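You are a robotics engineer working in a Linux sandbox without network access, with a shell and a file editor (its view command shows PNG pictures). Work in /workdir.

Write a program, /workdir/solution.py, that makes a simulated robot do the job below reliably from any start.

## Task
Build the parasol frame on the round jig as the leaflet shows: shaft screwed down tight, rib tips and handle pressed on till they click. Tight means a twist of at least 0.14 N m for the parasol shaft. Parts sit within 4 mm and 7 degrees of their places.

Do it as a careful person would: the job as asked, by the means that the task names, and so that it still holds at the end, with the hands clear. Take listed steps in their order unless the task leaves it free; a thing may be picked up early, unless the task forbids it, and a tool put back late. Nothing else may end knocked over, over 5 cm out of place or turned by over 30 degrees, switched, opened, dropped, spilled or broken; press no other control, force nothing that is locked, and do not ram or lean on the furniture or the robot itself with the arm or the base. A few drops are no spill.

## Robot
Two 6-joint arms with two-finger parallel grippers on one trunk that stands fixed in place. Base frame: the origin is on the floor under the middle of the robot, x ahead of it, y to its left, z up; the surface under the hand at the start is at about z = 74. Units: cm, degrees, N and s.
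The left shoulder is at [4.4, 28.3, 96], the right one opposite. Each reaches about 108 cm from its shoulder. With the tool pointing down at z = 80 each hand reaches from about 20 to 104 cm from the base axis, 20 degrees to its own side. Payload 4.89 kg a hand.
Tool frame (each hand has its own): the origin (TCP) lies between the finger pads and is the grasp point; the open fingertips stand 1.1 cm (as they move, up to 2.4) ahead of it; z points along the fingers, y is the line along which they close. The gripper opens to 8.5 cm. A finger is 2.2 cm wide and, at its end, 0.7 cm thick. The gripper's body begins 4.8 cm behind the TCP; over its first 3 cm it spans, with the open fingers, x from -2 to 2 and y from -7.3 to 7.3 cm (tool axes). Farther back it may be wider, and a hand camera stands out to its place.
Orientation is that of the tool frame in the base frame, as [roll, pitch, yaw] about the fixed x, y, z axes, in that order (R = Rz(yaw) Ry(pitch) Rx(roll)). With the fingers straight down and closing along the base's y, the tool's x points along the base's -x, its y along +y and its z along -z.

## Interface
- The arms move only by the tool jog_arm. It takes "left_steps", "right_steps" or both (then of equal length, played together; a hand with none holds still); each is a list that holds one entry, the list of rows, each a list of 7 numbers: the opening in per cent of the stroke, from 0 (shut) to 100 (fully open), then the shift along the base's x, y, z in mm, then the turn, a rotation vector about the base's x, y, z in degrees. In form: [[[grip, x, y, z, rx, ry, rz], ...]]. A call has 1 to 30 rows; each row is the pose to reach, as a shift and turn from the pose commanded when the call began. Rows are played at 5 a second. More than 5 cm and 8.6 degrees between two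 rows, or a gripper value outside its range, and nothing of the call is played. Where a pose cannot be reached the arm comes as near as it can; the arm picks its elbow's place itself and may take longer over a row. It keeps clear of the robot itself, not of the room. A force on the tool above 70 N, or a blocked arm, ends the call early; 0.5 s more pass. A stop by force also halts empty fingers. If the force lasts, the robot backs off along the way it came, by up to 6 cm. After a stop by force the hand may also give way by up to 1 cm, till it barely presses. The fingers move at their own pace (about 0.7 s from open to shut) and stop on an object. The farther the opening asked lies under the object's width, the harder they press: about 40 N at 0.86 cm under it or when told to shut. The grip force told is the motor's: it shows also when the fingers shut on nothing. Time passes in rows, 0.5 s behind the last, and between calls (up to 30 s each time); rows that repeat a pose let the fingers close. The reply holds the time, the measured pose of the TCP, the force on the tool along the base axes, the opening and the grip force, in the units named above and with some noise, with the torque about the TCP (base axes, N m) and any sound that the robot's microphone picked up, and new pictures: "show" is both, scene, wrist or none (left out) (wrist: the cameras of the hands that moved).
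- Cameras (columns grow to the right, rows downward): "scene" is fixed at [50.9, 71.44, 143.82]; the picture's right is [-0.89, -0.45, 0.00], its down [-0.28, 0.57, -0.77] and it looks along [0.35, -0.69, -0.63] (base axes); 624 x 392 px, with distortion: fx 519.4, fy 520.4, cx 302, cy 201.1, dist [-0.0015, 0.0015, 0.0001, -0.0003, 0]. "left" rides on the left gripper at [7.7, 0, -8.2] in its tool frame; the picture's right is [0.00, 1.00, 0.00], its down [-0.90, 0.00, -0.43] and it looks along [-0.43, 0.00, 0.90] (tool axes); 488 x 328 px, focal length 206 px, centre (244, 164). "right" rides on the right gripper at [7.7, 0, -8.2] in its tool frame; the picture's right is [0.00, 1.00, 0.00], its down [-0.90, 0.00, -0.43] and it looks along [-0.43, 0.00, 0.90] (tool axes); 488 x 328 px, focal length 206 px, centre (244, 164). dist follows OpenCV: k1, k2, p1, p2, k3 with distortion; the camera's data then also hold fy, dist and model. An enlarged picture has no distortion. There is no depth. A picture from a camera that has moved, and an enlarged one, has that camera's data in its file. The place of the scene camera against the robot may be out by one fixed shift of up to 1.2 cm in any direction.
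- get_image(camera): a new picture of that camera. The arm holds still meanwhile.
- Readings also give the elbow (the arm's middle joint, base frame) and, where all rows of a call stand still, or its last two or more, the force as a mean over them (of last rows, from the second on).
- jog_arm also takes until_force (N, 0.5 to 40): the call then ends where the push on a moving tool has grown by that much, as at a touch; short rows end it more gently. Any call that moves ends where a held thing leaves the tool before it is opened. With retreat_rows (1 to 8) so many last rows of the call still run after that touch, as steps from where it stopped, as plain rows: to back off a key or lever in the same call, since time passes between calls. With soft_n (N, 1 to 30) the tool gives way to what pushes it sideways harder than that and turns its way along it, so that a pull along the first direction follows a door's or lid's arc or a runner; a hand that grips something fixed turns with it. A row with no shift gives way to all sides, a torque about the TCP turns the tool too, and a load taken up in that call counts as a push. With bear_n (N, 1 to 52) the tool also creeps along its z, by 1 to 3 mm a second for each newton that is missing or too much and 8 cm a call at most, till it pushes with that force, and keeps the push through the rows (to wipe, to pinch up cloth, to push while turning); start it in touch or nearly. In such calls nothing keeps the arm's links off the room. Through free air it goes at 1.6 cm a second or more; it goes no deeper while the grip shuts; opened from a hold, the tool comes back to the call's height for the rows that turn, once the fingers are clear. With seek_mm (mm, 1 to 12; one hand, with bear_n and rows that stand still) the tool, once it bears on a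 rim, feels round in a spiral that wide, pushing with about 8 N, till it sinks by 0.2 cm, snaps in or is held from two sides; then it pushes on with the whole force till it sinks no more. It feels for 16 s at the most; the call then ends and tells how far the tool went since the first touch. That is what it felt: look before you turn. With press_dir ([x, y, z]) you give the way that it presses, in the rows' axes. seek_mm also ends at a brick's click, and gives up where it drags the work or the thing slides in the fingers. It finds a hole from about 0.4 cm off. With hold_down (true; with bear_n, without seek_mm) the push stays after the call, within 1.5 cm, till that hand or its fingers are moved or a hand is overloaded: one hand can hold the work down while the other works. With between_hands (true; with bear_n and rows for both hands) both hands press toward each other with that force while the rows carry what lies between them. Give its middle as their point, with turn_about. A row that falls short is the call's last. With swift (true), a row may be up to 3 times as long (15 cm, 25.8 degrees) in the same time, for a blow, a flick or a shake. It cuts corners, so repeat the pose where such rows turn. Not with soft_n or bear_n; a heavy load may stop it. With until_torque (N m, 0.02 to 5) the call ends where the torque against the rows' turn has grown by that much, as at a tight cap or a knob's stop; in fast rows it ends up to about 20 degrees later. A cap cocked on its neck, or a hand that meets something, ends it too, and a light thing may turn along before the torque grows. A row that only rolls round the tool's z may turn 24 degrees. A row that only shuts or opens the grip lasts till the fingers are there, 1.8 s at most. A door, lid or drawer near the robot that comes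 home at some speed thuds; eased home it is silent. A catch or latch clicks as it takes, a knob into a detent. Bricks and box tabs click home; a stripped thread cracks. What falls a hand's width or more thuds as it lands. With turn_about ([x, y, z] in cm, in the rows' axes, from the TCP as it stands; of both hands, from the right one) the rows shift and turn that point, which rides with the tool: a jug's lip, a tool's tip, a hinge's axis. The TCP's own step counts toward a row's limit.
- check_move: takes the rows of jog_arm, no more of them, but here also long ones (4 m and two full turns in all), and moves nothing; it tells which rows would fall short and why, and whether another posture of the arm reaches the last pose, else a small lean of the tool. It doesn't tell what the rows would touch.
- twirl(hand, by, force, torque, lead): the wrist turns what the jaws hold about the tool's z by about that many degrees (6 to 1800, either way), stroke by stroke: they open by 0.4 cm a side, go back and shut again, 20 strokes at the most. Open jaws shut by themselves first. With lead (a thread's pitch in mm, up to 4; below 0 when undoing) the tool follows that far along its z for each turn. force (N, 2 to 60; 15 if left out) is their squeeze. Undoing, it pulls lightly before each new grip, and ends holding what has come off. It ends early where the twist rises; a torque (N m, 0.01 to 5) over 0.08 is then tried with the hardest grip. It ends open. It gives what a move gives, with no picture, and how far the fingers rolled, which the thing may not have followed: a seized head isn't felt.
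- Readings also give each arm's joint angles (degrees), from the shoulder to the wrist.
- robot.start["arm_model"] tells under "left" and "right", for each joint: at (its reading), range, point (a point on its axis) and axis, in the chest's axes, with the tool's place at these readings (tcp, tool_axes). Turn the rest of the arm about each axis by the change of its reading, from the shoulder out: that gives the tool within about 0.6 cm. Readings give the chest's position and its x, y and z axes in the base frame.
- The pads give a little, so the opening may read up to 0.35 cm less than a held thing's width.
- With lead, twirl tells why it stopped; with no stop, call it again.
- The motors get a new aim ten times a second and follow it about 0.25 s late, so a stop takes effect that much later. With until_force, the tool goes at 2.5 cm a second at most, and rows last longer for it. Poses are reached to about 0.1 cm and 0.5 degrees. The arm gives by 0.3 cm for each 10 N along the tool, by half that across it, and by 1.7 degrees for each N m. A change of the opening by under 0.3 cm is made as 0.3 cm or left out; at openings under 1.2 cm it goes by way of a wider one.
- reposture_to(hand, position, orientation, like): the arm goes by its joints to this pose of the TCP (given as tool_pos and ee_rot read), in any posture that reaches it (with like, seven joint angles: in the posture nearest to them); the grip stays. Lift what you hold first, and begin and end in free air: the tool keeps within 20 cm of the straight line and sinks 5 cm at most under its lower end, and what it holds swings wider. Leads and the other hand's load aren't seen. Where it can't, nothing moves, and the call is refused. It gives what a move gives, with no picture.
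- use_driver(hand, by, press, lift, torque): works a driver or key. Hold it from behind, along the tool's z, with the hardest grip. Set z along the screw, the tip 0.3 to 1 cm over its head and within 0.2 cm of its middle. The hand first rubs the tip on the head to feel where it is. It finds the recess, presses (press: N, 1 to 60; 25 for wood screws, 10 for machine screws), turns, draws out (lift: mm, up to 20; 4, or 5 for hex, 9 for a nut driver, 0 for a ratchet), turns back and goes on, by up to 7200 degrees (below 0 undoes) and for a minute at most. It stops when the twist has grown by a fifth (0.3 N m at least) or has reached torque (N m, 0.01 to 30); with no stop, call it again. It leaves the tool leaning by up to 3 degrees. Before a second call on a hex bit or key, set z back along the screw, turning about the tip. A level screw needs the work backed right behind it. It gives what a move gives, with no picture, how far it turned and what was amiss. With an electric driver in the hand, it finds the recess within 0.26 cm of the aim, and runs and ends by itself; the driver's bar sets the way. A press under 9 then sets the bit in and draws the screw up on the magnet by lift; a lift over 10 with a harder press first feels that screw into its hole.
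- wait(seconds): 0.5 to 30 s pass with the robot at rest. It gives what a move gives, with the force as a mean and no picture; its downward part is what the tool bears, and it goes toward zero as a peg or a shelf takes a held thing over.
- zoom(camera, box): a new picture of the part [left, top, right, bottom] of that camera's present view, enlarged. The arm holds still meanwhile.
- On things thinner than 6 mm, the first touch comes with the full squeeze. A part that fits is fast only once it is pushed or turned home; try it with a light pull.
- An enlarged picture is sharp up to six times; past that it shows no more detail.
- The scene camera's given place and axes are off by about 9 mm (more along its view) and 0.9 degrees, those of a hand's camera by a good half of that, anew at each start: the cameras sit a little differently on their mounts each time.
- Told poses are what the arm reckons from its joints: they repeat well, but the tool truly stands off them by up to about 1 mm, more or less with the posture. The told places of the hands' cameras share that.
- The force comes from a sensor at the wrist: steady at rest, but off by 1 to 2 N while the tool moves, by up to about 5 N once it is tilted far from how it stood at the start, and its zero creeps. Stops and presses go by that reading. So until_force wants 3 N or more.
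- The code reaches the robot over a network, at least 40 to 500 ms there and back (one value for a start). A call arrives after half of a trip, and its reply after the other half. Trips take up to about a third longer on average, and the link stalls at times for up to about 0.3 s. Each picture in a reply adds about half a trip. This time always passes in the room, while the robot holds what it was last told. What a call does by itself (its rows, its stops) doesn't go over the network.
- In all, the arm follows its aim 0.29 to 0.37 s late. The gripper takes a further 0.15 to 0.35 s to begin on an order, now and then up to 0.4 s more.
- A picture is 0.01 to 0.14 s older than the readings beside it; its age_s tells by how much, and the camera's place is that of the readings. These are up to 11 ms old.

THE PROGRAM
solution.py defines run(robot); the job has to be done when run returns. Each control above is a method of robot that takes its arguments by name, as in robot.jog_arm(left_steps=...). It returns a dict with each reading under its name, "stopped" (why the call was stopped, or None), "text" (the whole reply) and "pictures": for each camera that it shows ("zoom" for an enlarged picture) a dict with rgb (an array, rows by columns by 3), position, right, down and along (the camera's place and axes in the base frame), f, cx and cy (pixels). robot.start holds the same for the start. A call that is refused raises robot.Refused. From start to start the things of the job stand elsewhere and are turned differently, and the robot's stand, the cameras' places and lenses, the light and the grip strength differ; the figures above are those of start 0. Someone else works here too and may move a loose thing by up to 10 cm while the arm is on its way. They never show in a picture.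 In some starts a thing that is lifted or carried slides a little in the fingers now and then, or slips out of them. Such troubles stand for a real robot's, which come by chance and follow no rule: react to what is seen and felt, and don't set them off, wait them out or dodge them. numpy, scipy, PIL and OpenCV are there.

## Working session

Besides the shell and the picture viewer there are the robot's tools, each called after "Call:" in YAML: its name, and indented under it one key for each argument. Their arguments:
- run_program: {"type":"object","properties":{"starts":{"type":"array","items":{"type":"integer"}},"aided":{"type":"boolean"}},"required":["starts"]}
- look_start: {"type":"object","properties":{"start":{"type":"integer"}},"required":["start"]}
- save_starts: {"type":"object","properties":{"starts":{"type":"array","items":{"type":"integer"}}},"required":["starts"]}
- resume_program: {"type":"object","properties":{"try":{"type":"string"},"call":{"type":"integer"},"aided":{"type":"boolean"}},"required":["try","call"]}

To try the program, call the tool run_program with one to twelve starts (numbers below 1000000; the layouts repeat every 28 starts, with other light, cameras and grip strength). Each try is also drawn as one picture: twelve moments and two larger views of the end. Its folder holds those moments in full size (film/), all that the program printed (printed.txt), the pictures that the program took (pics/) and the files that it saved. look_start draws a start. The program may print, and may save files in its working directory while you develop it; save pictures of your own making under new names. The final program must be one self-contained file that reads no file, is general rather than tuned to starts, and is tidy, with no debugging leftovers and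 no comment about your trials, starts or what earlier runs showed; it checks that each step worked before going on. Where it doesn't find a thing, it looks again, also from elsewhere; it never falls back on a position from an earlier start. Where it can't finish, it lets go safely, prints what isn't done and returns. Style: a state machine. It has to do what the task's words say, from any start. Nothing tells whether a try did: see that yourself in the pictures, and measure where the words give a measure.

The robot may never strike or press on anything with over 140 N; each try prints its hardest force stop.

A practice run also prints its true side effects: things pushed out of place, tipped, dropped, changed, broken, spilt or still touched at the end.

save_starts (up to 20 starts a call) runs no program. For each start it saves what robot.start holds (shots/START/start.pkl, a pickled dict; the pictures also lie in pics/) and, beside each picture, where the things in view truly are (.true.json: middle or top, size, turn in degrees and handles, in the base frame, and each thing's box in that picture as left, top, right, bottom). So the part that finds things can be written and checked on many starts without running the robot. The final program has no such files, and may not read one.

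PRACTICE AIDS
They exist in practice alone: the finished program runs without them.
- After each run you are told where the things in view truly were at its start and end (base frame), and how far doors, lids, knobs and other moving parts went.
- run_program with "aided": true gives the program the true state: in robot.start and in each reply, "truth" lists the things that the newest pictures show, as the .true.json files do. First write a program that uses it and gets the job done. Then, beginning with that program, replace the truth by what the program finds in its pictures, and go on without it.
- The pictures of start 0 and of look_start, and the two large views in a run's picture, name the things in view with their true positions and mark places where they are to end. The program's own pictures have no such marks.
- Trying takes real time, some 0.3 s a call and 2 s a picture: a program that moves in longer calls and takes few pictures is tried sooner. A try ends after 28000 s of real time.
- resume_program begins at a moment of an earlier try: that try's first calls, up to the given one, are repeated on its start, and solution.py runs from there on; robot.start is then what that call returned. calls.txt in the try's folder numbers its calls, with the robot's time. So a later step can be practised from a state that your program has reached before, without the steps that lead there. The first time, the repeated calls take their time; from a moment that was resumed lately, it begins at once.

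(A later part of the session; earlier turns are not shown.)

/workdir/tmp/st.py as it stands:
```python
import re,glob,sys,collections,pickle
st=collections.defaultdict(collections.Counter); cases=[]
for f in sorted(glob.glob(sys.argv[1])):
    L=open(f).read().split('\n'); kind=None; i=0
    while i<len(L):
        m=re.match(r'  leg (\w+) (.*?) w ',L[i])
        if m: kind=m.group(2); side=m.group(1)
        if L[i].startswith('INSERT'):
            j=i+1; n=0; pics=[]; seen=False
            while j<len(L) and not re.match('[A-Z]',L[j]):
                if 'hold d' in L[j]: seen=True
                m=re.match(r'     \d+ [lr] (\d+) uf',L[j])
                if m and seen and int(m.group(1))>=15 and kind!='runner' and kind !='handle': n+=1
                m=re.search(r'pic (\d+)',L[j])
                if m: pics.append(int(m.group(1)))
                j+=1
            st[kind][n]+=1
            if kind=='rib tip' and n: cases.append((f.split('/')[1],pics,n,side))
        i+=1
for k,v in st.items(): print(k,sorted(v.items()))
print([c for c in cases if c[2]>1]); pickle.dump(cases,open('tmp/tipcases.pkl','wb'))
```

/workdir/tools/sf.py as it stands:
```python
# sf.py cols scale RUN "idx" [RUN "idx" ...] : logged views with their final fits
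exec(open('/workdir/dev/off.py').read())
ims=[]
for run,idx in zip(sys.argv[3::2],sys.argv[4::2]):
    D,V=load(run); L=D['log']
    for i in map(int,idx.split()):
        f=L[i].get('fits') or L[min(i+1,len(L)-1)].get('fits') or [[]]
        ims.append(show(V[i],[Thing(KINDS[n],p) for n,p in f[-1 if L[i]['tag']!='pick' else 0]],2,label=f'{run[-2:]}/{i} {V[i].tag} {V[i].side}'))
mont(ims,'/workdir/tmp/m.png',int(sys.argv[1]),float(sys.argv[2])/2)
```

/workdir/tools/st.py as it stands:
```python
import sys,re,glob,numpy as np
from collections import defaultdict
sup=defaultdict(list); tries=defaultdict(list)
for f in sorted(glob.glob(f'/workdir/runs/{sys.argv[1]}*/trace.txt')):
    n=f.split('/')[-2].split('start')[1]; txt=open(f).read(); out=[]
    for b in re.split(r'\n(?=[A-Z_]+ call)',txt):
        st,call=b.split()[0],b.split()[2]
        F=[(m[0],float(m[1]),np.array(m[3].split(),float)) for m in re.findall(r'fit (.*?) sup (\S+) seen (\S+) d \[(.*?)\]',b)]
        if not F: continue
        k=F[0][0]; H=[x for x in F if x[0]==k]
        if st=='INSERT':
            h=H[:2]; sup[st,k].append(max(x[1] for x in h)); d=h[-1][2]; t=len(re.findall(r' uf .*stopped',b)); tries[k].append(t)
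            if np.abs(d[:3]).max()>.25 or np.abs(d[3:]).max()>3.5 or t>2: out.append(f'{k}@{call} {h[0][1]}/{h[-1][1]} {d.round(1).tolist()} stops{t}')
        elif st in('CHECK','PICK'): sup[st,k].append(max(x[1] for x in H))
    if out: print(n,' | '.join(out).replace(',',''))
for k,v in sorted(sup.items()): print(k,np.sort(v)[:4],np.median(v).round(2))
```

Call:
run_program:
  starts: [102,103,104,105,106,107,108,109,110,111,126,127]

```text
start 102: the program ran to its end; ended at 2399 s after 911 calls; force stops 0; side effects: none; picture: runs/039_start102/film.png
truly, at the start (base frame, cm): red crown middle [84.2, -51.0, 76.8], turned 115.0 degrees; parasol rib middle [96.2, 31.3, 78.2], turned -33.0 degrees; parasol rib middle [94.6, 28.7, 78.2], turned -33.0 degrees; parasol rib middle [92.9, 26.1, 78.2], turned -33.0 degrees; parasol rib middle [91.2, 23.4, 78.2], turned -33.0 degrees; parasol rib middle [89.5, 20.8, 78.2], turned -33.0 degrees; parasol rib middle [87.9, 18.2, 78.2], turned -33.0 degrees; keeper disc middle [72.2, -17.4, 74.4], turned 63.0 degrees; red runner middle [87.7, -13.5, 75.6], turned -163.0 degrees; red rib tip middle [72.7, -26.5, 75.2], turned -61.0 degrees; red rib tip middle [74.2, -29.2, 75.2], turned -61.0 degrees; red rib tip middle [75.7, -31.9, 75.2], turned -61.0 degrees; red rib tip middle [77.2, -34.6, 75.2], turned -61.0 degrees; red rib tip middle [78.8, -37.3, 75.2], turned -61.0 degrees; red rib tip middle [80.3, -40.0, 75.2], turned -61.0 degrees; parasol shaft middle [90.5, -36.5, 81.9], turned -104.0 degrees
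truly, at the end (base frame, cm): red crown middle [87.2, 1.0, 78.4], turned -150.0 degrees; parasol rib middle [87.2, -8.8, 80.7], turned -90.0 degrees; parasol rib middle [78.7, 5.9, 80.7], turned 150.0 degrees; parasol rib middle [78.7, -3.9, 80.7], turned -150.0 degrees; parasol rib middle [95.7, -3.9, 80.7], turned -30.0 degrees; parasol rib middle [95.7, 5.9, 80.7], turned 30.0 degrees; parasol rib middle [87.2, 10.8, 80.7], turned 91.0 degrees; keeper disc middle [87.2, 0.9, 79.5], turned -58.0 degrees; red runner middle [87.3, 1.1, 85.5], turned -140.0 degrees; red rib tip middle [103.3, 10.3, 82.8], turned -46.0 degrees; red rib tip middle [103.3, -8.2, 82.8], turned -99.0 degrees; red rib tip middle [87.2, -17.6, 82.8], turned -174.0 degrees; red rib tip middle [87.1, 19.5, 82.8], turned 1.0 degrees; red rib tip middle [71.2, -8.3, 82.7], turned 121.0 degrees; red rib tip middle [71.1, 10.2, 82.7], turned 54.0 degrees; parasol shaft middle [87.2, 1.0, 87.4], turned 16.0 degrees
PICK: the crown is not where it was seen
The parasol frame is built.
t 2399.4 calls 911 cpu 180 MB 329

start 103: the program ran to its end; ended at 2310 s after 901 calls; force stops 0; side effects: none; picture: runs/039_start103/film.png
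truly, at the start (base frame, cm): red crown middle [73.6, -33.7, 76.8], turned 129.0 degrees; parasol rib middle [78.3, 22.0, 78.2], turned -8.0 degrees; parasol rib middle [77.9, 18.9, 78.2], turned -8.0 degrees; parasol rib middle [77.5, 15.8, 78.2], turned -8.0 degrees; parasol rib middle [77.1, 12.8, 78.2], turned -8.0 degrees; parasol rib middle [76.7, 9.7, 78.2], turned -8.0 degrees; parasol rib middle [76.3, 6.6, 78.2], turned -8.0 degrees; keeper disc middle [84.9, -44.3, 74.4], turned -134.0 degrees; red runner middle [78.0, -26.5, 75.6], turned 146.0 degrees; red rib tip middle [71.5, -43.2, 75.2], turned -79.0 degrees; red rib tip middle [72.1, -46.3, 75.2], turned -79.0 degrees; red rib tip middle [72.7, -49.3, 75.2], turned -79.0 degrees; red rib tip middle [73.3, -52.4, 75.2], turned -79.0 degrees; parasol shaft middle [96.5, -55.3, 81.9], turned -105.0 degrees; red handle middle [96.0, -26.4, 75.4], turned -77.0 degrees; wooden rib rest middle [75.9, 14.5, 76.3], turned -8.0 degrees
truly, at the end (base frame, cm): red crown middle [87.2, -14.0, 78.4], turned -90.0 degrees; parasol rib middle [95.7, -9.1, 80.7], turned 30.0 degrees; parasol rib middle [95.8, -18.9, 80.7], turned -30.0 degrees; parasol rib middle [87.2, -4.2, 80.7], turned 91.0 degrees; parasol rib middle [78.7, -18.9, 80.7], turned -150.0 degrees; parasol rib middle [78.7, -9.1, 80.7], turned 150.0 degrees; parasol rib middle [87.2, -23.8, 80.7], turned -90.0 degrees; keeper disc middle [87.2, -13.9, 79.5], turned -178.0 degrees; red runner middle [87.3, -14.0, 85.5], turned 167.0 degrees; red rib tip middle [103.4, -23.2, 82.8], turned -108.0 degrees; red rib tip middle [87.1, 4.5, 82.8], turned -159.0 degrees; red rib tip middle [103.3, -4.7, 82.8], turned -6.0 degrees; red rib tip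 middle [87.2, -32.6, 82.8], turned -179.0 degrees; red rib tip middle [71.2, -23.2, 82.7], turned 120.0 degrees; red rib tip middle [71.2, -4.7, 82.7], turned 60.0 degrees; parasol shaft middle [87.2, -14.0, 87.4], turned 16.0 degrees
INSERT: the left arm stopped on its way: stopped in row 3 (left hand): the held thing left the tool; the commanded pose is now the measured one
SET_DOWN: the right arm stopped on its way: stopped in row 17 (right hand): the held thing left the tool; the commanded pose is now the measured one
The parasol frame is built.
t 2310.0 calls 901 cpu 172 MB 308

start 104: the program ran to its end; ended at 2245 s after 872 calls; force stops 0; side effects: none; picture: runs/039_start104/film.png
truly, at the start (base frame, cm): red crown middle [78.5, -54.1, 76.8], turned -30.0 degrees; parasol rib middle [71.3, 33.8, 78.2], turned 12.0 degrees; parasol rib middle [72.0, 30.8, 78.2], turned 12.0 degrees; parasol rib middle [72.6, 27.8, 78.2], turned 12.0 degrees; parasol rib middle [73.2, 24.7, 78.2], turned 12.0 degrees; parasol rib middle [73.8, 21.7, 78.2], turned 12.0 degrees; parasol rib middle [74.5, 18.7, 78.2], turned 12.0 degrees; keeper disc middle [88.8, -19.8, 74.4], turned -101.0 degrees; red runner middle [75.8, -38.6, 75.6], turned -80.0 degrees; red rib tip middle [67.7, -28.9, 75.2], turned -83.0 degrees; red rib tip middle [68.1, -31.9, 75.2], turned -83.0 degrees; red rib tip middle [68.5, -35.0, 75.2], turned -83.0 degrees; red rib tip middle [68.9, -38.1, 75.2], turned -83.0 degrees; red rib tip middle [69.3, -41.2, 75.2], turned -83.0 degrees; red rib tip middle [69.7, -44.2, 75.2], turned -83.0 degrees; parasol shaft middle [90.1, -45.5, 81.9], turned -110.0 degrees
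truly, at the end (base frame, cm): red crown middle [82.2, -4.0, 78.4], turned 150.0 degrees; parasol rib middle [90.7, -8.9, 80.7], turned -30.0 degrees; parasol rib middle [82.2, 5.8, 80.7], turned 90.0 degrees; parasol rib middle [73.8, -8.9, 80.7], turned -150.0 degrees; parasol rib middle [82.2, -13.8, 80.7], turned -90.0 degrees; parasol rib middle [73.8, 0.9, 80.7], turned 150.0 degrees; parasol rib middle [90.7, 1.0, 80.7], turned 30.0 degrees; keeper disc middle [82.2, -3.9, 79.5], turned 111.0 degrees; red runner middle [82.3, -4.1, 85.5], turned 88.0 degrees; red rib tip middle [98.2, 5.4, 82.8], turned -65.0 degrees; red rib tip middle [98.3, -13.3, 82.8], turned -114.0 degrees; red rib tip middle [66.2, -13.3, 82.7], turned 120.0 degrees; red rib tip middle [82.2, 14.5, 82.8], turned -5.0 degrees; red rib tip middle [82.2, -22.6, 82.8], turned -179.0 degrees; red rib tip middle [66.1, 5.2, 82.7], turned 60.0 degrees; parasol shaft middle [82.2, -4.0, 87.4], turned -113.0 degrees
PICK: the handle is not where it was seen
The parasol frame is built.
t 2244.8 calls 872 cpu 199 MB 311

start 105: the program ran to its end; ended at 2447 s after 961 calls; force stops 0; side effects: none; picture: runs/039_start105/film.png
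truly, at the start (base frame, cm): red crown middle [88.9, -26.8, 76.8], turned -22.0 degrees; parasol rib middle [76.7, 27.5, 78.2], turned -3.0 degrees; parasol rib middle [76.6, 24.4, 78.2], turned -3.0 degrees; parasol rib middle [76.4, 21.3, 78.2], turned -3.0 degrees; parasol rib middle [76.2, 18.2, 78.2], turned -3.0 degrees; parasol rib middle [76.0, 15.1, 78.2], turned -3.0 degrees; parasol rib middle [75.8, 12.0, 78.2], turned -3.0 degrees; keeper disc middle [68.9, -21.8, 74.4], turned 111.0 degrees; red runner middle [67.7, -12.2, 75.6], turned 31.0 degrees; red rib tip middle [65.7, -33.5, 75.2], turned -82.0 degrees; red rib tip middle [66.1, -36.6, 75.2], turned -82.0 degrees; red rib tip middle [66.6, -39.7, 75.2], turned -82.0 degrees; red rib tip middle [67.0, -42.7, 75.2], turned -82.0 degrees; red rib tip middle [67.5, -45.8, 75.2], turned -82.0 degrees; red rib tip middle [67.9, -48.9, 75.2], turned -82.0 degrees; parasol shaft middle [96.8, -46.8, 81.9], turned -53.0 degrees
truly, at the end (base frame, cm): red crown middle [82.2, -9.0, 78.4], turned 90.0 degrees; parasol rib middle [73.7, -13.8, 80.7], turned -149.0 degrees; parasol rib middle [82.2, 0.8, 80.7], turned 90.0 degrees; parasol rib middle [90.7, -13.9, 80.7], turned -30.0 degrees; parasol rib middle [90.8, -4.1, 80.7], turned 30.0 degrees; parasol rib middle [73.7, -4.2, 80.7], turned 150.0 degrees; parasol rib middle [82.2, -18.8, 80.7], turned -90.0 degrees; keeper disc middle [82.2, -9.0, 79.5], turned 154.0 degrees; red runner middle [82.3, -9.0, 85.5], turned 176.0 degrees; red rib tip middle [98.3, 0.3, 82.8], turned -48.0 degrees; red rib tip middle [66.1, 0.2, 82.7], turned 60.0 degrees; red rib tip middle [82.2, 9.6, 82.8], turned -179.0 degrees; red rib tip middle [98.3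, -18.3, 82.8], turned -114.0 degrees; red rib tip middle [82.3, -27.5, 82.8], turned -180.0 degrees; red rib tip middle [66.1, -18.2, 82.7], turned 120.0 degrees; parasol shaft middle [82.2, -9.0, 87.4], turned -102.0 degrees
CHECK: the rib tip is not seen in its place
The parasol frame is built.
t 2447.0 calls 961 cpu 213 MB 308

start 106: the program ran to its end; ended at 2495 s after 868 calls; force stops 0; side effects: none; picture: runs/039_start106/film.png
truly, at the start (base frame, cm): red crown middle [103.6, -32.9, 76.8], turned 88.0 degrees; parasol rib middle [78.9, 28.1, 78.2], turned 18.0 degrees; parasol rib middle [79.9, 25.1, 78.2], turned 18.0 degrees; parasol rib middle [80.9, 22.2, 78.2], turned 18.0 degrees; parasol rib middle [81.8, 19.2, 78.2], turned 18.0 degrees; parasol rib middle [82.8, 16.3, 78.2], turned 18.0 degrees; parasol rib middle [83.7, 13.3, 78.2], turned 18.0 degrees; keeper disc middle [72.4, -18.4, 74.4], turned 136.0 degrees; red runner middle [97.0, -43.3, 75.6], turned 140.0 degrees; red rib tip middle [70.1, -28.8, 75.2], turned -101.0 degrees; red rib tip middle [69.5, -31.8, 75.2], turned -101.0 degrees; red rib tip middle [68.9, -34.9, 75.2], turned -101.0 degrees; red rib tip middle [68.3, -37.9, 75.2], turned -101.0 degrees; red rib tip middle [67.7, -41.0, 75.2], turned -101.0 degrees; red rib tip middle [67.1, -44.0, 75.2], turned -101.0 degrees; parasol shaft middle [79.3, -42.4, 81.9], turned -88.0 degrees
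truly, at the end (base frame, cm): red crown middle [82.2, -4.0, 78.4], turned 90.0 degrees; parasol rib middle [73.7, -8.9, 80.7], turned -150.0 degrees; parasol rib middle [82.2, 5.8, 80.7], turned 90.0 degrees; parasol rib middle [90.7, -8.9, 80.7], turned -30.0 degrees; parasol rib middle [73.8, 0.9, 80.7], turned 150.0 degrees; parasol rib middle [82.2, -13.8, 80.7], turned -90.0 degrees; parasol rib middle [90.8, 0.9, 80.7], turned 30.0 degrees; keeper disc middle [82.2, -4.0, 79.5], turned 45.0 degrees; red runner middle [82.3, -4.0, 85.5], turned -168.0 degrees; red rib tip middle [82.2, 14.6, 82.8], turned -5.0 degrees; red rib tip middle [82.2, -22.5, 82.8], turned -180.0 degrees; red rib tip middle [98.3, 5.3, 82.8], turned -53.0 degrees; red rib tip middle [98.3, -13.3, 82.8], turned -114.0 degrees; red rib tip middle [66.2, 5.3, 82.7], turned -133.0 degrees; red rib tip middle [66.2, -13.2, 82.7], turned 120.0 degrees; parasol shaft middle [82.2, -4.0, 87.4], turned -77.0 degrees
INSERT: the right arm stopped on its way: stopped in row 5 (right hand): the held thing left the tool; the commanded pose is now the measured one
The parasol frame is built.
t 2495.1 calls 868 cpu 179 MB 310

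start 107: the program ran to its end; ended at 2408 s after 916 calls; force stops 0; side effects: none; picture: runs/039_start107/film.png
truly, at the start (base frame, cm): red crown middle [84.2, -54.0, 76.8], turned -86.0 degrees; parasol rib middle [85.6, 31.0, 78.2], turned -8.0 degrees; parasol rib middle [85.2, 28.0, 78.2], turned -8.0 degrees; parasol rib middle [84.8, 24.9, 78.2], turned -8.0 degrees; parasol rib middle [84.4, 21.8, 78.2], turned -8.0 degrees; parasol rib middle [83.9, 18.8, 78.2], turned -8.0 degrees; parasol rib middle [83.5, 15.7, 78.2], turned -8.0 degrees; keeper disc middle [82.1, -46.7, 74.4], turned 164.0 degrees; red runner middle [89.0, -17.6, 75.6], turned 19.0 degrees; red rib tip middle [69.9, -33.8, 75.2], turned -89.0 degrees; red rib tip middle [70.0, -36.9, 75.2], turned -89.0 degrees; red rib tip middle [70.1, -40.0, 75.2], turned -89.0 degrees; red rib tip middle [70.1, -43.1, 75.2], turned -89.0 degrees; red rib tip middle [70.2, -46.2, 75.2], turned -89.0 degrees; red rib tip middle [70.2, -49.3, 75.2], turned -89.0 degrees; parasol shaft middle [94.8, -37.9, 81.9], turned -90.0 degrees
truly, at the end (base frame, cm): red crown middle [82.2, -4.0, 78.4], turned -30.0 degrees; parasol rib middle [90.7, 0.9, 80.7], turned 30.0 degrees; parasol rib middle [82.2, 5.8, 80.7], turned 91.0 degrees; parasol rib middle [73.7, -8.9, 80.7], turned -150.0 degrees; parasol rib middle [82.2, -13.8, 80.7], turned -90.0 degrees; parasol rib middle [90.7, -8.9, 80.7], turned -30.0 degrees; parasol rib middle [73.8, 0.9, 80.7], turned 150.0 degrees; keeper disc middle [82.2, -3.9, 79.5], turned -109.0 degrees; red runner middle [82.2, -4.0, 85.5], turned 30.0 degrees; red rib tip middle [98.3, -13.3, 82.8], turned -114.0 degrees; red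 rib tip middle [82.3, -22.6, 82.8], turned -179.0 degrees; red rib tip middle [98.3, 5.3, 82.8], turned -85.0 degrees; red rib tip middle [66.2, -13.2, 82.7], turned 120.0 degrees; red rib tip middle [82.1, 14.5, 82.7], turned -5.0 degrees; red rib tip middle [66.2, 5.3, 82.7], turned 60.0 degrees; parasol shaft middle [82.2, -4.0, 87.4], turned -34.0 degrees
PICK: the runner is not where it was seen
The parasol frame is built.
t 2407.8 calls 916 cpu 206 MB 305

start 108: the program ran to its end; ended at 2282 s after 938 calls; force stops 0; side effects: none; picture: runs/039_start108/film.png
truly, at the start (base frame, cm): red crown middle [78.1, -23.5, 76.8], turned 60.0 degrees; parasol rib middle [81.0, 27.1, 78.2], turned 4.0 degrees; parasol rib middle [81.2, 24.0, 78.2], turned 4.0 degrees; parasol rib middle [81.5, 20.9, 78.2], turned 4.0 degrees; parasol rib middle [81.7, 17.8, 78.2], turned 4.0 degrees; parasol rib middle [81.9, 14.7, 78.2], turned 4.0 degrees; parasol rib middle [82.2, 11.6, 78.2], turned 4.0 degrees; keeper disc middle [92.7, -26.8, 74.4], turned -70.0 degrees; red runner middle [86.5, -18.6, 75.6], turned -166.0 degrees; red rib tip middle [72.3, -33.3, 75.2], turned -88.0 degrees; red rib tip middle [72.4, -36.4, 75.2], turned -88.0 degrees; red rib tip middle [72.5, -39.5, 75.2], turned -88.0 degrees; red rib tip middle [72.6, -42.6, 75.2], turned -88.0 degrees; red rib tip middle [72.6, -45.7, 75.2], turned -88.0 degrees; red rib tip middle [72.7, -48.8, 75.2], turned -88.0 degrees; parasol shaft middle [102.4, -41.5, 81.9], turned -124.0 degrees
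truly, at the end (base frame, cm): red crown middle [87.2, -4.0, 78.4], turned 150.0 degrees; parasol rib middle [78.8, -8.9, 80.7], turned -150.0 degrees; parasol rib middle [87.2, 5.8, 80.7], turned 90.0 degrees; parasol rib middle [95.8, -8.9, 80.7], turned -30.0 degrees; parasol rib middle [95.7, 0.9, 80.7], turned 30.0 degrees; parasol rib middle [87.2, -13.8, 80.7], turned -90.0 degrees; parasol rib middle [78.7, 0.9, 80.7], turned 150.0 degrees; keeper disc middle [87.2, -4.0, 79.5], turned -142.0 degrees; red runner middle [87.2, -4.0, 85.5], turned 173.0 degrees; red rib tip middle [103.3, -13.3, 82.8], turned -107.0 degrees; red rib tip middle [103.2, 5.4, 82.8], turned -57.0 degrees; red rib tip middle [87.2, 14.5, 82.8], turned -12.0 degrees; red rib tip middle [71.2, -13.2, 82.7], turned 120.0 degrees; red rib tip middle [87.2, -22.6, 82.8], turned -180.0 degrees; red rib tip middle [71.1, 5.2, 82.7], turned 94.0 degrees; parasol shaft middle [87.2, -4.0, 87.4], turned -139.0 degrees
HOVER: the left arm stopped on its way: stopped in row 5 (left hand): the held thing left the tool; the commanded pose is now the measured one
SET_DOWN: the right arm stopped on its way: stopped in row 9 (right hand): the held thing left the tool; the commanded pose is now the measured one
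The parasol frame is built.
t 2282.2 calls 938 cpu 197 MB 325

start 109: the program ran to its end; ended at 2272 s after 864 calls; force stops 0; side effects: none; picture: runs/039_start109/film.png
truly, at the start (base frame, cm): red crown middle [93.3, -27.6, 76.8], turned 59.0 degrees; parasol rib middle [84.4, 24.1, 78.2], turned 11.0 degrees; parasol rib middle [85.0, 21.0, 78.2], turned 11.0 degrees; parasol rib middle [85.6, 18.0, 78.2], turned 11.0 degrees; parasol rib middle [86.2, 15.0, 78.2], turned 11.0 degrees; parasol rib middle [86.8, 11.9, 78.2], turned 11.0 degrees; parasol rib middle [87.5, 8.9, 78.2], turned 11.0 degrees; keeper disc middle [70.4, -9.3, 74.4], turned 123.0 degrees; red runner middle [71.2, -20.8, 75.6], turned 110.0 degrees; red rib tip middle [71.7, -31.6, 75.2], turned -60.0 degrees; red rib tip middle [73.2, -34.3, 75.2], turned -60.0 degrees; red rib tip middle [74.8, -37.0, 75.2], turned -60.0 degrees; red rib tip middle [76.3, -39.6, 75.2], turned -60.0 degrees; red rib tip middle [77.9, -42.3, 75.2], turned -60.0 degrees; red rib tip middle [79.4, -45.0, 75.2], turned -60.0 degrees; parasol shaft middle [92.1, -50.8, 81.9], turned -67.0 degrees
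truly, at the end (base frame, cm): red crown middle [87.2, -9.0, 78.4], turned 150.0 degrees; parasol rib middle [78.8, -13.9, 80.7], turned -150.0 degrees; parasol rib middle [87.3, 0.8, 80.7], turned 90.0 degrees; parasol rib middle [78.7, -4.1, 80.7], turned 151.0 degrees; parasol rib middle [95.7, -4.0, 80.7], turned 30.0 degrees; parasol rib middle [95.7, -13.9, 80.7], turned -30.0 degrees; parasol rib middle [87.2, -18.8, 80.7], turned -90.0 degrees; keeper disc middle [87.2, -8.9, 79.5], turned -131.0 degrees; red runner middle [87.2, -9.0, 85.5], turned 87.0 degrees; red rib tip middle [103.2, 0.4, 82.8], turned -83.0 degrees; red rib tip middle [71.1, 0.2, 82.7], turned 61.0 degrees; red rib tip middle [71.2, -18.3, 82.7], turned 120.0 degrees; red rib tip middle [87.2, 9.6, 82.8], turned -5.0 degrees; red rib tip middle [87.2, -27.5, 82.8], turned -180.0 degrees; red rib tip middle [103.3, -18.2, 82.8], turned -107.0 degrees; parasol shaft middle [87.2, -9.0, 87.4], turned -29.0 degrees
The parasol frame is built.
t 2272.4 calls 864 cpu 187 MB 274

start 110: the program ran to its end; ended at 2603 s after 929 calls; force stops 0; side effects: none; picture: runs/039_start110/film.png
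truly, at the start (base frame, cm): red crown middle [82.3, -33.1, 76.8], turned 53.0 degrees; parasol rib middle [86.8, 27.5, 78.2], turned -14.0 degrees; parasol rib middle [86.0, 24.5, 78.2], turned -14.0 degrees; parasol rib middle [85.3, 21.5, 78.2], turned -14.0 degrees; parasol rib middle [84.5, 18.5, 78.2], turned -14.0 degrees; parasol rib middle [83.7, 15.5, 78.2], turned -14.0 degrees; parasol rib middle [83.0, 12.5, 78.2], turned -14.0 degrees; keeper disc middle [78.7, -17.6, 74.4], turned -177.0 degrees; red runner middle [104.1, -29.4, 75.6], turned 91.0 degrees; red rib tip middle [72.5, -32.6, 75.2], turned -85.0 degrees; red rib tip middle [72.7, -35.7, 75.2], turned -85.0 degrees; red rib tip middle [73.0, -38.8, 75.2], turned -85.0 degrees; red rib tip middle [73.2, -41.9, 75.2], turned -85.0 degrees; red rib tip middle [73.5, -45.0, 75.2], turned -85.0 degrees; red rib tip middle [73.7, -48.1, 75.2], turned -85.0 degrees; parasol shaft middle [94.8, -42.9, 81.9], turned -91.0 degrees
truly, at the end (base frame, cm): red crown middle [87.2, -4.0, 78.4], turned 30.0 degrees; parasol rib middle [78.8, 0.9, 80.7], turned 150.0 degrees; parasol rib middle [78.7, -8.9, 80.7], turned -150.0 degrees; parasol rib middle [87.2, 5.8, 80.7], turned 90.0 degrees; parasol rib middle [95.8, -8.9, 80.7], turned -30.0 degrees; parasol rib middle [95.7, 0.9, 80.7], turned 30.0 degrees; parasol rib middle [87.2, -13.8, 80.7], turned -90.0 degrees; keeper disc middle [87.2, -4.0, 79.5], turned 93.0 degrees; red runner middle [87.2, -4.0, 85.5], turned 157.0 degrees; red rib tip middle [87.2, 14.5, 82.8], turned -5.0 degrees; red rib tip middle [103.4, -13.2, 82.8], turned -107.0 degrees; red rib tip middle [103.3, 5.3, 82.8], turned -72.0 degrees; red rib tip middle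 [87.2, -22.6, 82.8], turned -180.0 degrees; red rib tip middle [71.1, 5.2, 82.7], turned 60.0 degrees; red rib tip middle [71.1, -13.2, 82.7], turned 120.0 degrees; parasol shaft middle [87.2, -4.0, 87.4], turned -63.0 degrees
PICK: the crown is not where it was seen
The parasol frame is built.
t 2602.4 calls 929 cpu 219 MB 326

start 111: the program ran to its end; ended at 2100 s after 838 calls; force stops 0; side effects: none; picture: runs/039_start111/film.png
truly, at the start (base frame, cm): red crown middle [91.5, -35.2, 76.5], turned 145.0 degrees; parasol rib middle [87.3, 29.6, 78.2], turned -8.0 degrees; parasol rib middle [86.9, 26.5, 78.2], turned -8.0 degrees; parasol rib middle [86.5, 23.4, 78.2], turned -8.0 degrees; parasol rib middle [86.0, 20.4, 78.2], turned -8.0 degrees; parasol rib middle [85.6, 17.3, 78.2], turned -8.0 degrees; parasol rib middle [85.2, 14.2, 78.2], turned -8.0 degrees; keeper disc middle [97.8, -45.2, 74.4], turned 80.0 degrees; red runner middle [69.7, -22.9, 75.6], turned -85.0 degrees; red rib tip middle [68.5, -36.8, 75.2], turned -99.0 degrees; red rib tip middle [68.1, -39.8, 75.2], turned -99.0 degrees; red rib tip middle [67.6, -42.9, 75.2], turned -99.0 degrees; red rib tip middle [67.1, -45.9, 75.2], turned -99.0 degrees; red rib tip middle [66.6, -49.0, 75.2], turned -99.0 degrees; red rib tip middle [66.2, -52.1, 75.2], turned -99.0 degrees; parasol shaft middle [87.9, -51.1, 81.9], turned -90.0 degrees
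truly, at the end (base frame, cm): red crown middle [82.2, -14.0, 78.4], turned -30.0 degrees; parasol rib middle [73.8, -18.9, 80.7], turned -150.0 degrees; parasol rib middle [90.7, -18.9, 80.7], turned -30.0 degrees; parasol rib middle [82.2, -4.2, 80.7], turned 90.0 degrees; parasol rib middle [82.2, -23.8, 80.7], turned -90.0 degrees; parasol rib middle [90.7, -9.0, 80.7], turned 30.0 degrees; parasol rib middle [73.7, -9.1, 80.7], turned 151.0 degrees; keeper disc middle [82.2, -13.9, 79.5], turned 95.0 degrees; red runner middle [82.2, -14.0, 85.5], turned -78.0 degrees; red rib tip middle [82.2, 4.6, 82.8], turned 0.0 degrees; red rib tip middle [98.3, -23.3, 82.8], turned -120.0 degrees; red rib tip middle [66.2, -23.3, 82.7], turned 120.0 degrees; red rib tip middle [66.1, -4.8, 82.7], turned 60.0 degrees; red rib tip middle [82.2, -32.5, 82.8], turned -180.0 degrees; red rib tip middle [98.3, -4.6, 82.8], turned -48.0 degrees; parasol shaft middle [82.2, -14.0, 87.4], turned 159.0 degrees
The parasol frame is built.
t 2099.8 calls 838 cpu 156 MB 273

start 126: the program ran to its end; ended at 2399 s after 877 calls; force stops 0; side effects: none; picture: runs/039_start126/film.png
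truly, at the start (base frame, cm): red crown middle [76.1, -31.2, 76.8], turned -73.0 degrees; parasol rib middle [87.9, 16.5, 78.2], turned -7.0 degrees; parasol rib middle [87.5, 13.4, 78.2], turned -7.0 degrees; parasol rib middle [87.1, 10.4, 78.2], turned -7.0 degrees; parasol rib middle [86.7, 7.3, 78.2], turned -7.0 degrees; parasol rib middle [86.3, 4.2, 78.2], turned -7.0 degrees; parasol rib middle [85.9, 1.1, 78.2], turned -7.0 degrees; keeper disc middle [88.3, -53.0, 74.4], turned -180.0 degrees; red runner middle [68.2, -26.4, 75.6], turned 117.0 degrees; red rib tip middle [72.8, -43.5, 75.2], turned -89.0 degrees; red rib tip middle [72.9, -46.6, 75.2], turned -89.0 degrees; red rib tip middle [72.9, -49.7, 75.2], turned -89.0 degrees; red rib tip middle [73.0, -52.8, 75.2], turned -89.0 degrees; red rib tip middle [73.1, -55.9, 75.2], turned -89.0 degrees; red rib tip middle [73.1, -59.0, 75.2], turned -89.0 degrees; parasol shaft middle [89.5, -43.3, 81.9], turned -127.0 degrees
truly, at the end (base frame, cm): red crown middle [87.2, -14.0, 78.4], turned -30.0 degrees; parasol rib middle [95.8, -18.9, 80.7], turned -30.0 degrees; parasol rib middle [95.7, -9.1, 80.7], turned 30.0 degrees; parasol rib middle [87.2, -23.8, 80.7], turned -90.0 degrees; parasol rib middle [87.2, -4.2, 80.7], turned 91.0 degrees; parasol rib middle [78.7, -9.1, 80.7], turned 150.0 degrees; parasol rib middle [78.8, -18.9, 80.7], turned -150.0 degrees; keeper disc middle [87.2, -13.9, 79.5], turned -117.0 degrees; red runner middle [87.2, -14.0, 85.5], turned 109.0 degrees; red rib tip middle [87.1, 4.5, 82.8], turned -5.0 degrees; red rib tip middle [103.3, -23.2, 82.8], turned -114.0 degrees; red rib tip middle [103.2, -4.6, 82.8], turned 179.0 degrees; red rib tip middle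 [87.3, -32.6, 82.8], turned -179.0 degrees; red rib tip middle [71.2, -23.3, 82.7], turned 120.0 degrees; red rib tip middle [71.1, -4.8, 82.7], turned 61.0 degrees; parasol shaft middle [87.2, -14.0, 87.4], turned -42.0 degrees
The parasol frame is built.
t 2399.2 calls 877 cpu 186 MB 271

start 127: the program ran to its end; ended at 2588 s after 933 calls; force stops 0; side effects: none; picture: runs/039_start127/film.png
truly, at the start (base frame, cm): red crown middle [81.7, -29.3, 76.8], turned -106.0 degrees; parasol rib middle [75.7, 31.9, 78.2], turned 23.0 degrees; parasol rib middle [76.9, 29.0, 78.2], turned 23.0 degrees; parasol rib middle [78.1, 26.1, 78.2], turned 23.0 degrees; parasol rib middle [79.3, 23.3, 78.2], turned 23.0 degrees; parasol rib middle [80.5, 20.4, 78.2], turned 23.0 degrees; parasol rib middle [81.7, 17.5, 78.2], turned 23.0 degrees; keeper disc middle [68.8, -21.3, 74.4], turned -126.0 degrees; red runner middle [100.1, -43.6, 75.6], turned 13.0 degrees; red rib tip middle [66.1, -32.1, 75.2], turned -74.0 degrees; red rib tip middle [67.0, -35.1, 75.2], turned -74.0 degrees; red rib tip middle [67.8, -38.1, 75.2], turned -74.0 degrees; red rib tip middle [68.7, -41.0, 75.2], turned -74.0 degrees; red rib tip middle [69.5, -44.0, 75.2], turned -74.0 degrees; red rib tip middle [70.4, -47.0, 75.2], turned -74.0 degrees; parasol shaft middle [84.6, -50.1, 81.9], turned -81.0 degrees
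truly, at the end (base frame, cm): red crown middle [82.2, -9.0, 78.4], turned -90.0 degrees; parasol rib middle [73.7, -13.8, 80.7], turned -150.0 degrees; parasol rib middle [82.2, 0.8, 80.7], turned 90.0 degrees; parasol rib middle [73.8, -4.1, 80.7], turned 150.0 degrees; parasol rib middle [90.7, -13.9, 80.7], turned -30.0 degrees; parasol rib middle [82.2, -18.8, 80.7], turned -90.0 degrees; parasol rib middle [90.8, -4.1, 80.7], turned 30.0 degrees; keeper disc middle [82.3, -9.0, 79.5], turned 95.0 degrees; red runner middle [82.2, -9.0, 85.5], turned 141.0 degrees; red rib tip middle [82.3, -27.5, 82.8], turned -180.0 degrees; red rib tip middle [66.2, 0.3, 82.7], turned 59.0 degrees; red rib tip middle [82.2, 9.6, 82.8], turned 0.0 degrees; red rib tip middle [66.1, -18.2, 82.7], turned 120.0 degrees; red rib tip middle [98.3, 0.3, 82.8], turned -72.0 degrees; red rib tip middle [98.3, -18.2, 82.8], turned -114.0 degrees; parasol shaft middle [82.2, -9.0, 87.4], turned -116.0 degrees
PICK: the crown is not where it was seen
The parasol frame is built.
t 2588.3 calls 933 cpu 195 MB 323
```

View /workdir/runs/039_start105/film.png

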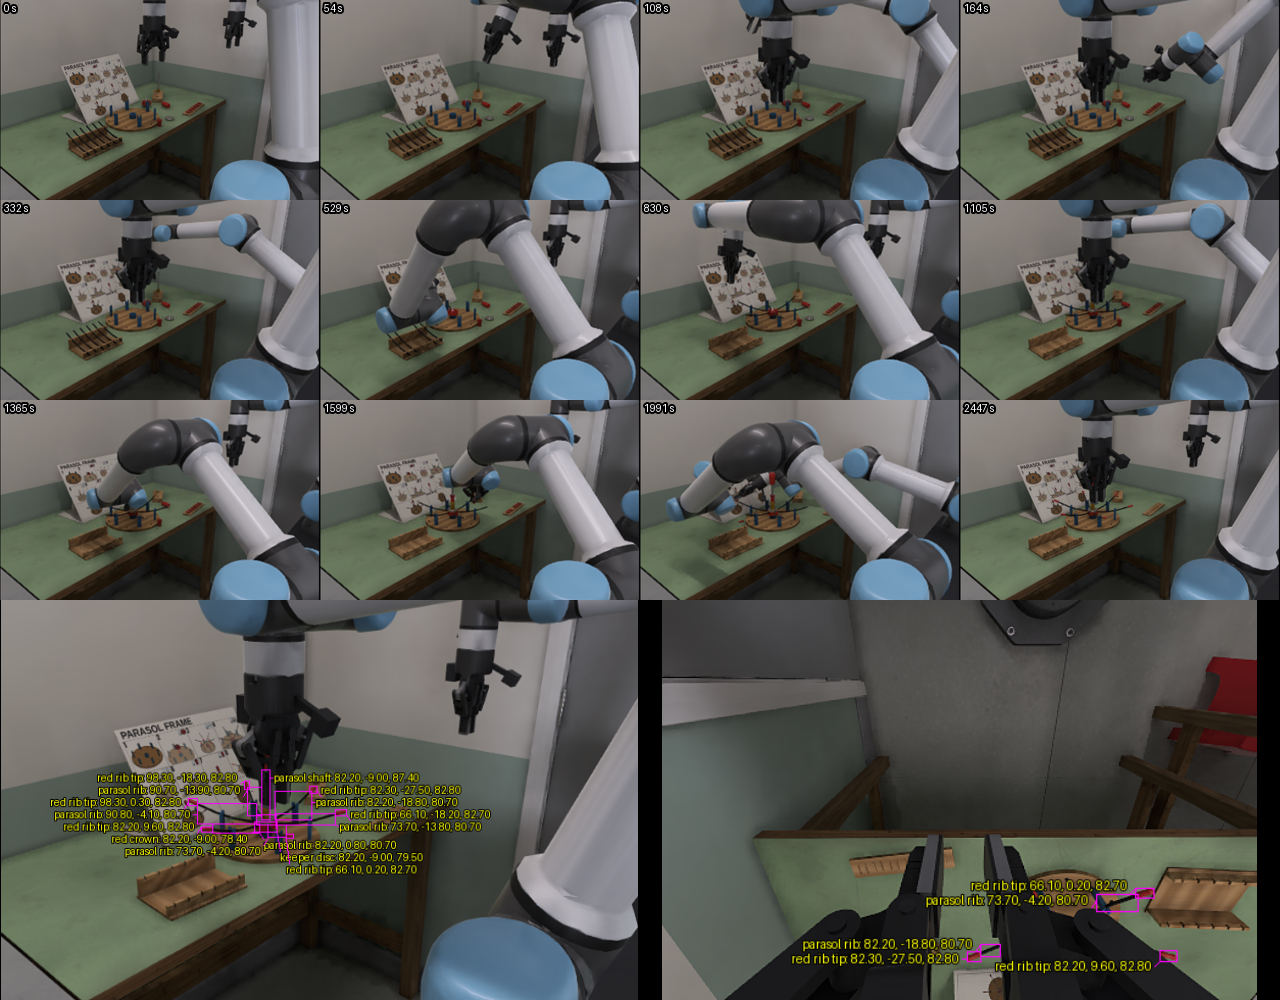

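```bash
cd /workdir && cat tools/tr && grep -n '!!' runs/039_start*/trace.txt; timeout 200 python3 tmp/st.py 'runs/039_*' | tail -30
```

```text
#!/bin/bash
# tr RUN from to : trace lines between call numbers
python3 - "$@" <<'P'
import sys,re,glob
run,a,b=sys.argv[1],int(sys.argv[2]),int(sys.argv[3]); n=0; mode=sys.argv[4] if len(sys.argv)>4 else ''
for l in open(glob.glob(f'/workdir/runs/{run}/trace.txt')[0]):
    m=re.match(r'     (\d+) ',l) or re.match(r'[A-Z_]+ call (\d+)',l)
    if m: n=int(m.group(1))
    if a<=n<=b:
        if 's' in mode and (l.startswith('     ') or l.startswith('PLAN') or 'fit jig' in l): continue
        if 'm' not in mode: l=re.sub(r' M \[.*?\]','',l)
        l=re.sub(r'  +',' ',l.rstrip()).replace(',','').replace('0.','.') if 0 else re.sub(r'(?<![\d])0\.','.',re.sub(r'  +',' ',l.rstrip()).replace(',',''))
        print(l[:150])
P
runs/039_start102/trace.txt:92:  !! the crown is not where it was seen
runs/039_start103/trace.txt:860:  !! the left arm stopped on its way: stopped in row 3 (left hand): the held thing left the tool; the commanded pose is now the measured one
runs/039_start103/trace.txt:1022:  !! the right arm stopped on its way: stopped in row 17 (right hand): the held thing left the tool; the commanded pose is now the measured one
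runs/039_start104/trace.txt:717:  !! the handle is not where it was seen
runs/039_start105/trace.txt:891:  !! the rib tip is not seen in its place
runs/039_start106/trace.txt:1053:  !! the right arm stopped on its way: stopped in row 5 (right hand): the held thing left the tool; the commanded pose is now the measured one
runs/039_start107/trace.txt:704:  !! the runner is not where it was seen
runs/039_start108/trace.txt:344:  !! the left arm stopped on its way: stopped in row 5 (left hand): the held thing left the tool; the commanded pose is now the measured one
runs/039_start108/trace.txt:993:  !! the right arm stopped on its way: stopped in row 9 (right hand): the held thing left the tool; the commanded pose is now the measured one
runs/039_start110/trace.txt:121:  !! the crown is not where it was seen
runs/039_start127/trace.txt:88:  !! the crown is not where it was seenTraceback (most recent call last):
  File "/workdir/tmp/st.py", line 4, in <module>
    L=open(f).read().split('\n'); kind=None; i=0
      ~~~~^^^
IsADirectoryError: [Errno 21] Is a directory: 'runs/039_start102'
```

```bash
cd /workdir && sed -n 850,915p runs/039_start105/trace.txt | sed -e 's/ M \[[^]]*\]//' | cut -c1-170; timeout 200 python3 tmp/st.py 'runs/039_*/trace.txt' | tail -30
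```

```text
     627 l 3  [98.51, 1.0, 85.57] F [-2.6, 0.7, -0.4] w 1.04 48.1  
     628 l 22 uf [97.96, 0.71, 85.29] F [-1.5, 1.2, -0.1] w 1.04 48.0  stopped in row 11 (left hand): the force on the tool changed by as muc
     629 l 4 uf [98.57, 0.98, 85.51] F [-2.7, 0.4, -0.5] w 1.04 47.8  
     630 l 3  [98.49, 1.06, 85.65] F [-2.8, 0.7, -0.4] w 1.04 47.7  
     631 l 22 uf [97.87, 0.73, 85.38] F [-1.3, 1.1, -0.2] w 1.04 48.1  stopped in row 10 (left hand): the force on the tool changed by as muc
     632 l 4 uf [98.46, 1.08, 85.6] F [-2.8, 0.3, -0.7] w 1.04 47.5  
     633 l 3  [98.58, 0.91, 85.52] F [-2.7, 0.9, -0.5] w 1.04 47.6  
     634 l 22 uf [97.39, 0.18, 85.1] F [-2.2, 0.7, 0.9] w 1.04 47.7  stopped in row 16 (left hand): the force on the tool changed by as muc
PRESS call 634 t 1648.1
     635 l 3  [97.38, 0.19, 85.09] F [0.3, 1.9, 2.0] w 1.04 47.9  
     636 l 3  [97.36, 0.19, 85.07] F [1.8, 2.3, 3.4] w 1.04 47.5  
     637 l 3  [97.27, 0.16, 85.1] F [4.6, 4.0, 4.1] w 1.04 48.2  
     638 l 3  [97.27, 0.18, 85.1] F [5.9, 4.9, 4.8] w 1.04 47.9  
     639 l 3  [97.27, 0.14, 85.09] F [6.5, 6.5, 5.8] w 1.04 48.0  
     640 l 3  [97.28, 0.07, 85.07] F [9.3, 8.6, 7.3] w 1.04 47.8  
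     641 l 3  [97.23, 0.15, 85.06] F [11.3, 8.5, 8.7] w 1.04 47.8  
     642 l 3  [97.15, 0.07, 85.1] F [11.9, 9.6, 10.6] w 1.04 47.5  
     643 l 3  [97.16, 0.05, 85.09] F [14.0, 10.6, 13.1] w 1.04 48.1  
     644 l 3  [97.13, 0.06, 85.08] F [15.6, 11.6, 14.6] w 1.04 48.3  
     645 l 3  [97.14, 0.06, 85.08] F [18.2, 11.8, 16.1] w 1.04 47.9  
     646 l 3  [97.13, 0.05, 85.06] F [19.7, 13.0, 18.3] w 1.04 48.0  
     647 l 3  [97.14, 0.04, 85.06] F [22.5, 13.9, 19.3] w 1.04 47.8  
     648 l 3  [97.12, 0.03, 85.05] F [24.4, 14.9, 20.9] w 1.04 48.3  
     649 l 3  [97.19, 0.04, 85.07] F [13.4, 9.9, 18.5] w 1.04 48.1  
  SHORT [-0.54  0.02  0.18  0.06 -0.78 -0.13] t: 1668.1 left_tool_pos: [97.19, 0.04, 85.07] left_ee_rot: [-161.7, 42.1, -143.6] left_wrist_force: [13.4, 9.9, 18.5] left_m
     650 l 3  [97.34, -0.09, 85.07] F [6.7, 7.5, 15.0] w 1.04 47.8  
  SHORT [-0.37  0.18  0.05 -0.   -0.54 -0.06] t: 1669.5 left_tool_pos: [97.34, -0.09, 85.07] left_ee_rot: [-161.9, 41.6, -143.9] left_wrist_force: [6.7, 7.5, 15.0] left_m
     651 l 3  [97.41, -0.11, 85.05] F [4.3, 4.9, 13.6] w 1.04 47.6  
     652 zoom left pic 143
     653 zoom right pic 144
  fit rib tip sup 0.86 seen 1.09 d [-0.01  0.   -0.01 -0.    0.01 -0.  ]
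  fit rib tip sup 0.87 seen 1.10 d [-0.06 -0.01 -0.09  0.01  0.33  0.  ]
  fit rib tip sup 0.87 seen 1.11 d [ 0.01  0.   -0.01 -0.01 -0.06  0.  ]
  hold d [-0.06 -0.01 -0.09  0.01  0.33  0.  ]
CHECK call 653 t 1670.8
     654 l 3  [97.43, -0.07, 85.19] F [-2.1, 1.0, -0.7] w 1.92 0.1  
     655 l 7  [94.32, -0.72, 87.1] F [-2.1, 0.5, -0.9] w 1.92 0.1  
  SHORT [-0.91 -0.2  -0.63  0.24 -1.04  0.02] t: 1676.6 left_tool_pos: [94.32, -0.72, 87.1] left_ee_rot: [-162.5, 40.3, -144.5] left_wrist_force: [-2.1, 0.5, -0.9] left_m
     656 zoom left pic 145
     657 zoom right pic 146
  fit rib tip sup 0.04 seen 1.95 d [ 0.12 -0.25 -0.14 -0.   -0.02 -0.  ]
  !! the rib tip is not seen in its place
RECOVER call 657 t 1676.6
     658 l 9 uf [92.24, -1.09, 89.3] F [-2.3, 0.9, -0.8] w 1.92 0.0  
SURVEY call 658 t 1679.5
     659 r 26  [41.96, -30.0, 105.97] F [0.3, 0.1, 0.6] w 3.52 0.0  
     660 l 21  [79.25, 51.57, 88.68] F [-2.4, 2.2, 0.8] w 1.92 0.1  
     661 get_image left pic 147
     662 zoom left pic 148
     663 l 14  [86.19, 35.8, 94.53] F [-0.5, 1.5, 0.7] w 1.92 0.0  
     664 get_image left pic 149
     665 zoom left pic 150
     666 l 20  [85.56, 18.82, 98.86] F [-0.1, 0.8, 0.2] w 1.92 0.1  
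     667 get_image left pic 151
     668 zoom left pic 152
     669 l 22  [77.46, 12.51, 91.67] F [-3.3, 1.8, 0.1] w 1.92 0.1  
     670 get_image left pic 153
     671 zoom left pic 154
     672 l 11  [80.63, 17.87, 91.72] F [-3.2, 2.1, 0.6] w 1.92 0.1  
     673 get_image left pic 155
     674 zoom left pic 156
     675 l 12  [88.57, 17.86, 91.63] F [-3.9, 1.7, 0.3] w 1.92 0.1  
     676 get_image left pic 157
     677 zoom left pic 158
     678 l 14  [75.87, 3.35, 99.83] F [-1.1, 0.5, -0.7] w 1.92 0.1  
     679 get_image left pic 159
crown [(1, 12)]
rib [(1, 71), (4, 1)]
keeper disc [(1, 12)]
shaft [(1, 12)]
runner [(0, 12)]
handle [(0, 12)]
rib tip [(0, 2), (1, 71), (3, 1), (4, 1)]
[('039_start102', [160, 161, 162, 163], 4, 'left'), ('039_start105', [141, 142], 3, 'left')]
```

```bash
cd /workdir && sed -n 805,850p runs/039_start105/trace.txt | sed -e 's/ M \[[^]]*\]//' | cut -c1-170; python3 tools/sf.py 4 0.65 039_start105 "139 140 141 142 143 144 145 146"
```

```text
     599 zoom right pic 139
  fit rib tip sup 0.99 seen 1.00 d [-0.03 -0.01 -0.06  0.01  0.69  0.01]
  fit rib tip sup 0.81 seen 1.00 d [-0.01 -0.    0.04  0.01  0.39 -0.  ]
     600 r 11 uf [66.58, -39.7, 77.65] F [-0.3, 0.1, 0.4] w 3.44 0.1  
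     601 r 15 uf [66.56, -39.7, 77.15] F [-0.5, 0.1, 1.3] w 3.44 0.0  stopped in row 12 (right hand): the force on the tool changed by as mu
     602 r 3  [66.58, -39.67, 77.25] F [0.0, 0.1, 0.6] w 3.44 0.0  
     603 r 3  [66.58, -39.67, 77.25] F [-0.1, 0.0, 0.7] w 2.56 18.4  
     604 r 9 uf [66.58, -39.69, 80.71] F [-0.2, 0.5, 0.1] w 2.56 18.2  
SET_DOWN call 604 t 1546.8
     605 r 15 uf [73.51, -24.98, 79.8] F [0.0, 0.0, 0.5] w 2.56 18.3  
     606 r 9 uf [73.5, -24.97, 76.9] F [-0.5, 0.0, 0.8] w 2.56 18.6  
     607 r 17 uf [73.53, -24.96, 76.48] F [0.0, -0.1, 0.9] w 2.56 18.3  stopped in row 10 (right hand): the force on the tool changed by as mu
     608 r 3  [73.53, -24.96, 76.48] F [-0.1, 0.0, 0.5] w 3.52 0.1  
     609 r 7  [73.46, -24.96, 80.65] F [-0.1, 0.2, -0.1] w 3.52 0.2  
PLAN call 609 t 1563.7
  leg left rib tip w 1.0 c 1.5 lean 21.0 44.0 [ 72.88 -23.89  74.46] [97.3  -0.42 82.26]
PICK call 609 t 1563.7
     610 r 26  [42.08, -29.94, 106.04] F [0.4, 0.2, 0.0] w 3.52 0.1  
     611 l 21  [70.13, -19.12, 89.56] F [-0.7, 0.7, 0.1] w 1.95 0.0  
     612 l 8  [72.68, -23.52, 80.5] F [-0.8, 0.6, 0.1] w 1.95 0.0  
     613 zoom left pic 140
  fit rib tip sup 0.96 seen 1.00 d [-0.   -0.01  0.   -0.44  0.01  0.01]
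  fit rib tip sup 0.90 seen 1.00 d [-0.    0.    0.19 -0.01  0.01 -0.01]
     614 l 11 uf [73.41, -24.74, 77.08] F [-1.0, 0.6, -0.2] w 1.95 0.2  
     615 l 15 uf [73.41, -24.76, 76.61] F [-0.9, 0.1, 1.0] w 1.95 0.1  stopped in row 13 (left hand): the force on the tool changed by as muc
     616 l 3  [73.4, -24.76, 76.63] F [-1.4, 0.2, 0.7] w 1.04 47.1  
     617 l 9 uf [73.38, -24.75, 80.09] F [-1.0, 0.6, -0.2] w 1.04 48.2  
HOVER call 617 t 1588.6
INSERT call 617 t 1588.6
     618 l 8 uf [75.0, -16.8, 85.04] F [-2.1, 0.7, -0.1] w 1.04 48.0  
     619 l 8 uf [74.41, -6.61, 87.8] F [-1.5, 0.6, -0.3] w 1.04 47.5  
     620 l 11 uf [88.24, 9.33, 85.15] F [-1.1, -0.1, -0.8] w 1.04 47.7  
     621 l 7 uf [92.41, 4.64, 81.72] F [-2.0, 0.9, -0.1] w 1.04 47.9  
     622 l 7 uf [98.14, 4.85, 86.25] F [-2.0, 0.4, -0.5] w 1.04 47.8  
     623 l 8 uf [98.88, 1.07, 85.37] F [-2.8, 0.6, -0.5] w 1.04 47.5  
     624 zoom left pic 141
     625 r 26  [93.66, -14.57, 95.78] F [0.3, -0.5, 0.6] w 3.52 0.0  
     626 zoom right pic 142
  fit rib tip sup 0.87 seen 1.21 d [ 0.   -0.01 -0.   -0.02  0.05 -0.01]
  fit jig sup 0.00 seen 0.00 d [ 0.  0. -0.  0. -0. -0.]
  fit crown sup 0.00 seen 0.00 d [ 0.  0. -0.  0.  0. -0.]
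  fit rib sup 0.68 seen 1.69 d [-0.19  0.07  0.02  0.11 -0.73 -0.03]
  fit rib tip sup 0.88 seen 1.21 d [ 0.01 -0.01 -0.   -0.03  0.34 -0.01]
  fit rib tip sup 0.88 seen 1.21 d [ 0.05 -0.    0.06 -0.02 -0.27 -0.01]
  hold d [ 0.   -0.01 -0.   -0.02  0.05 -0.01]
     627 l 3  [98.51, 1.0, 85.57] F [-2.6, 0.7, -0.4] w 1.04 48.1  
```

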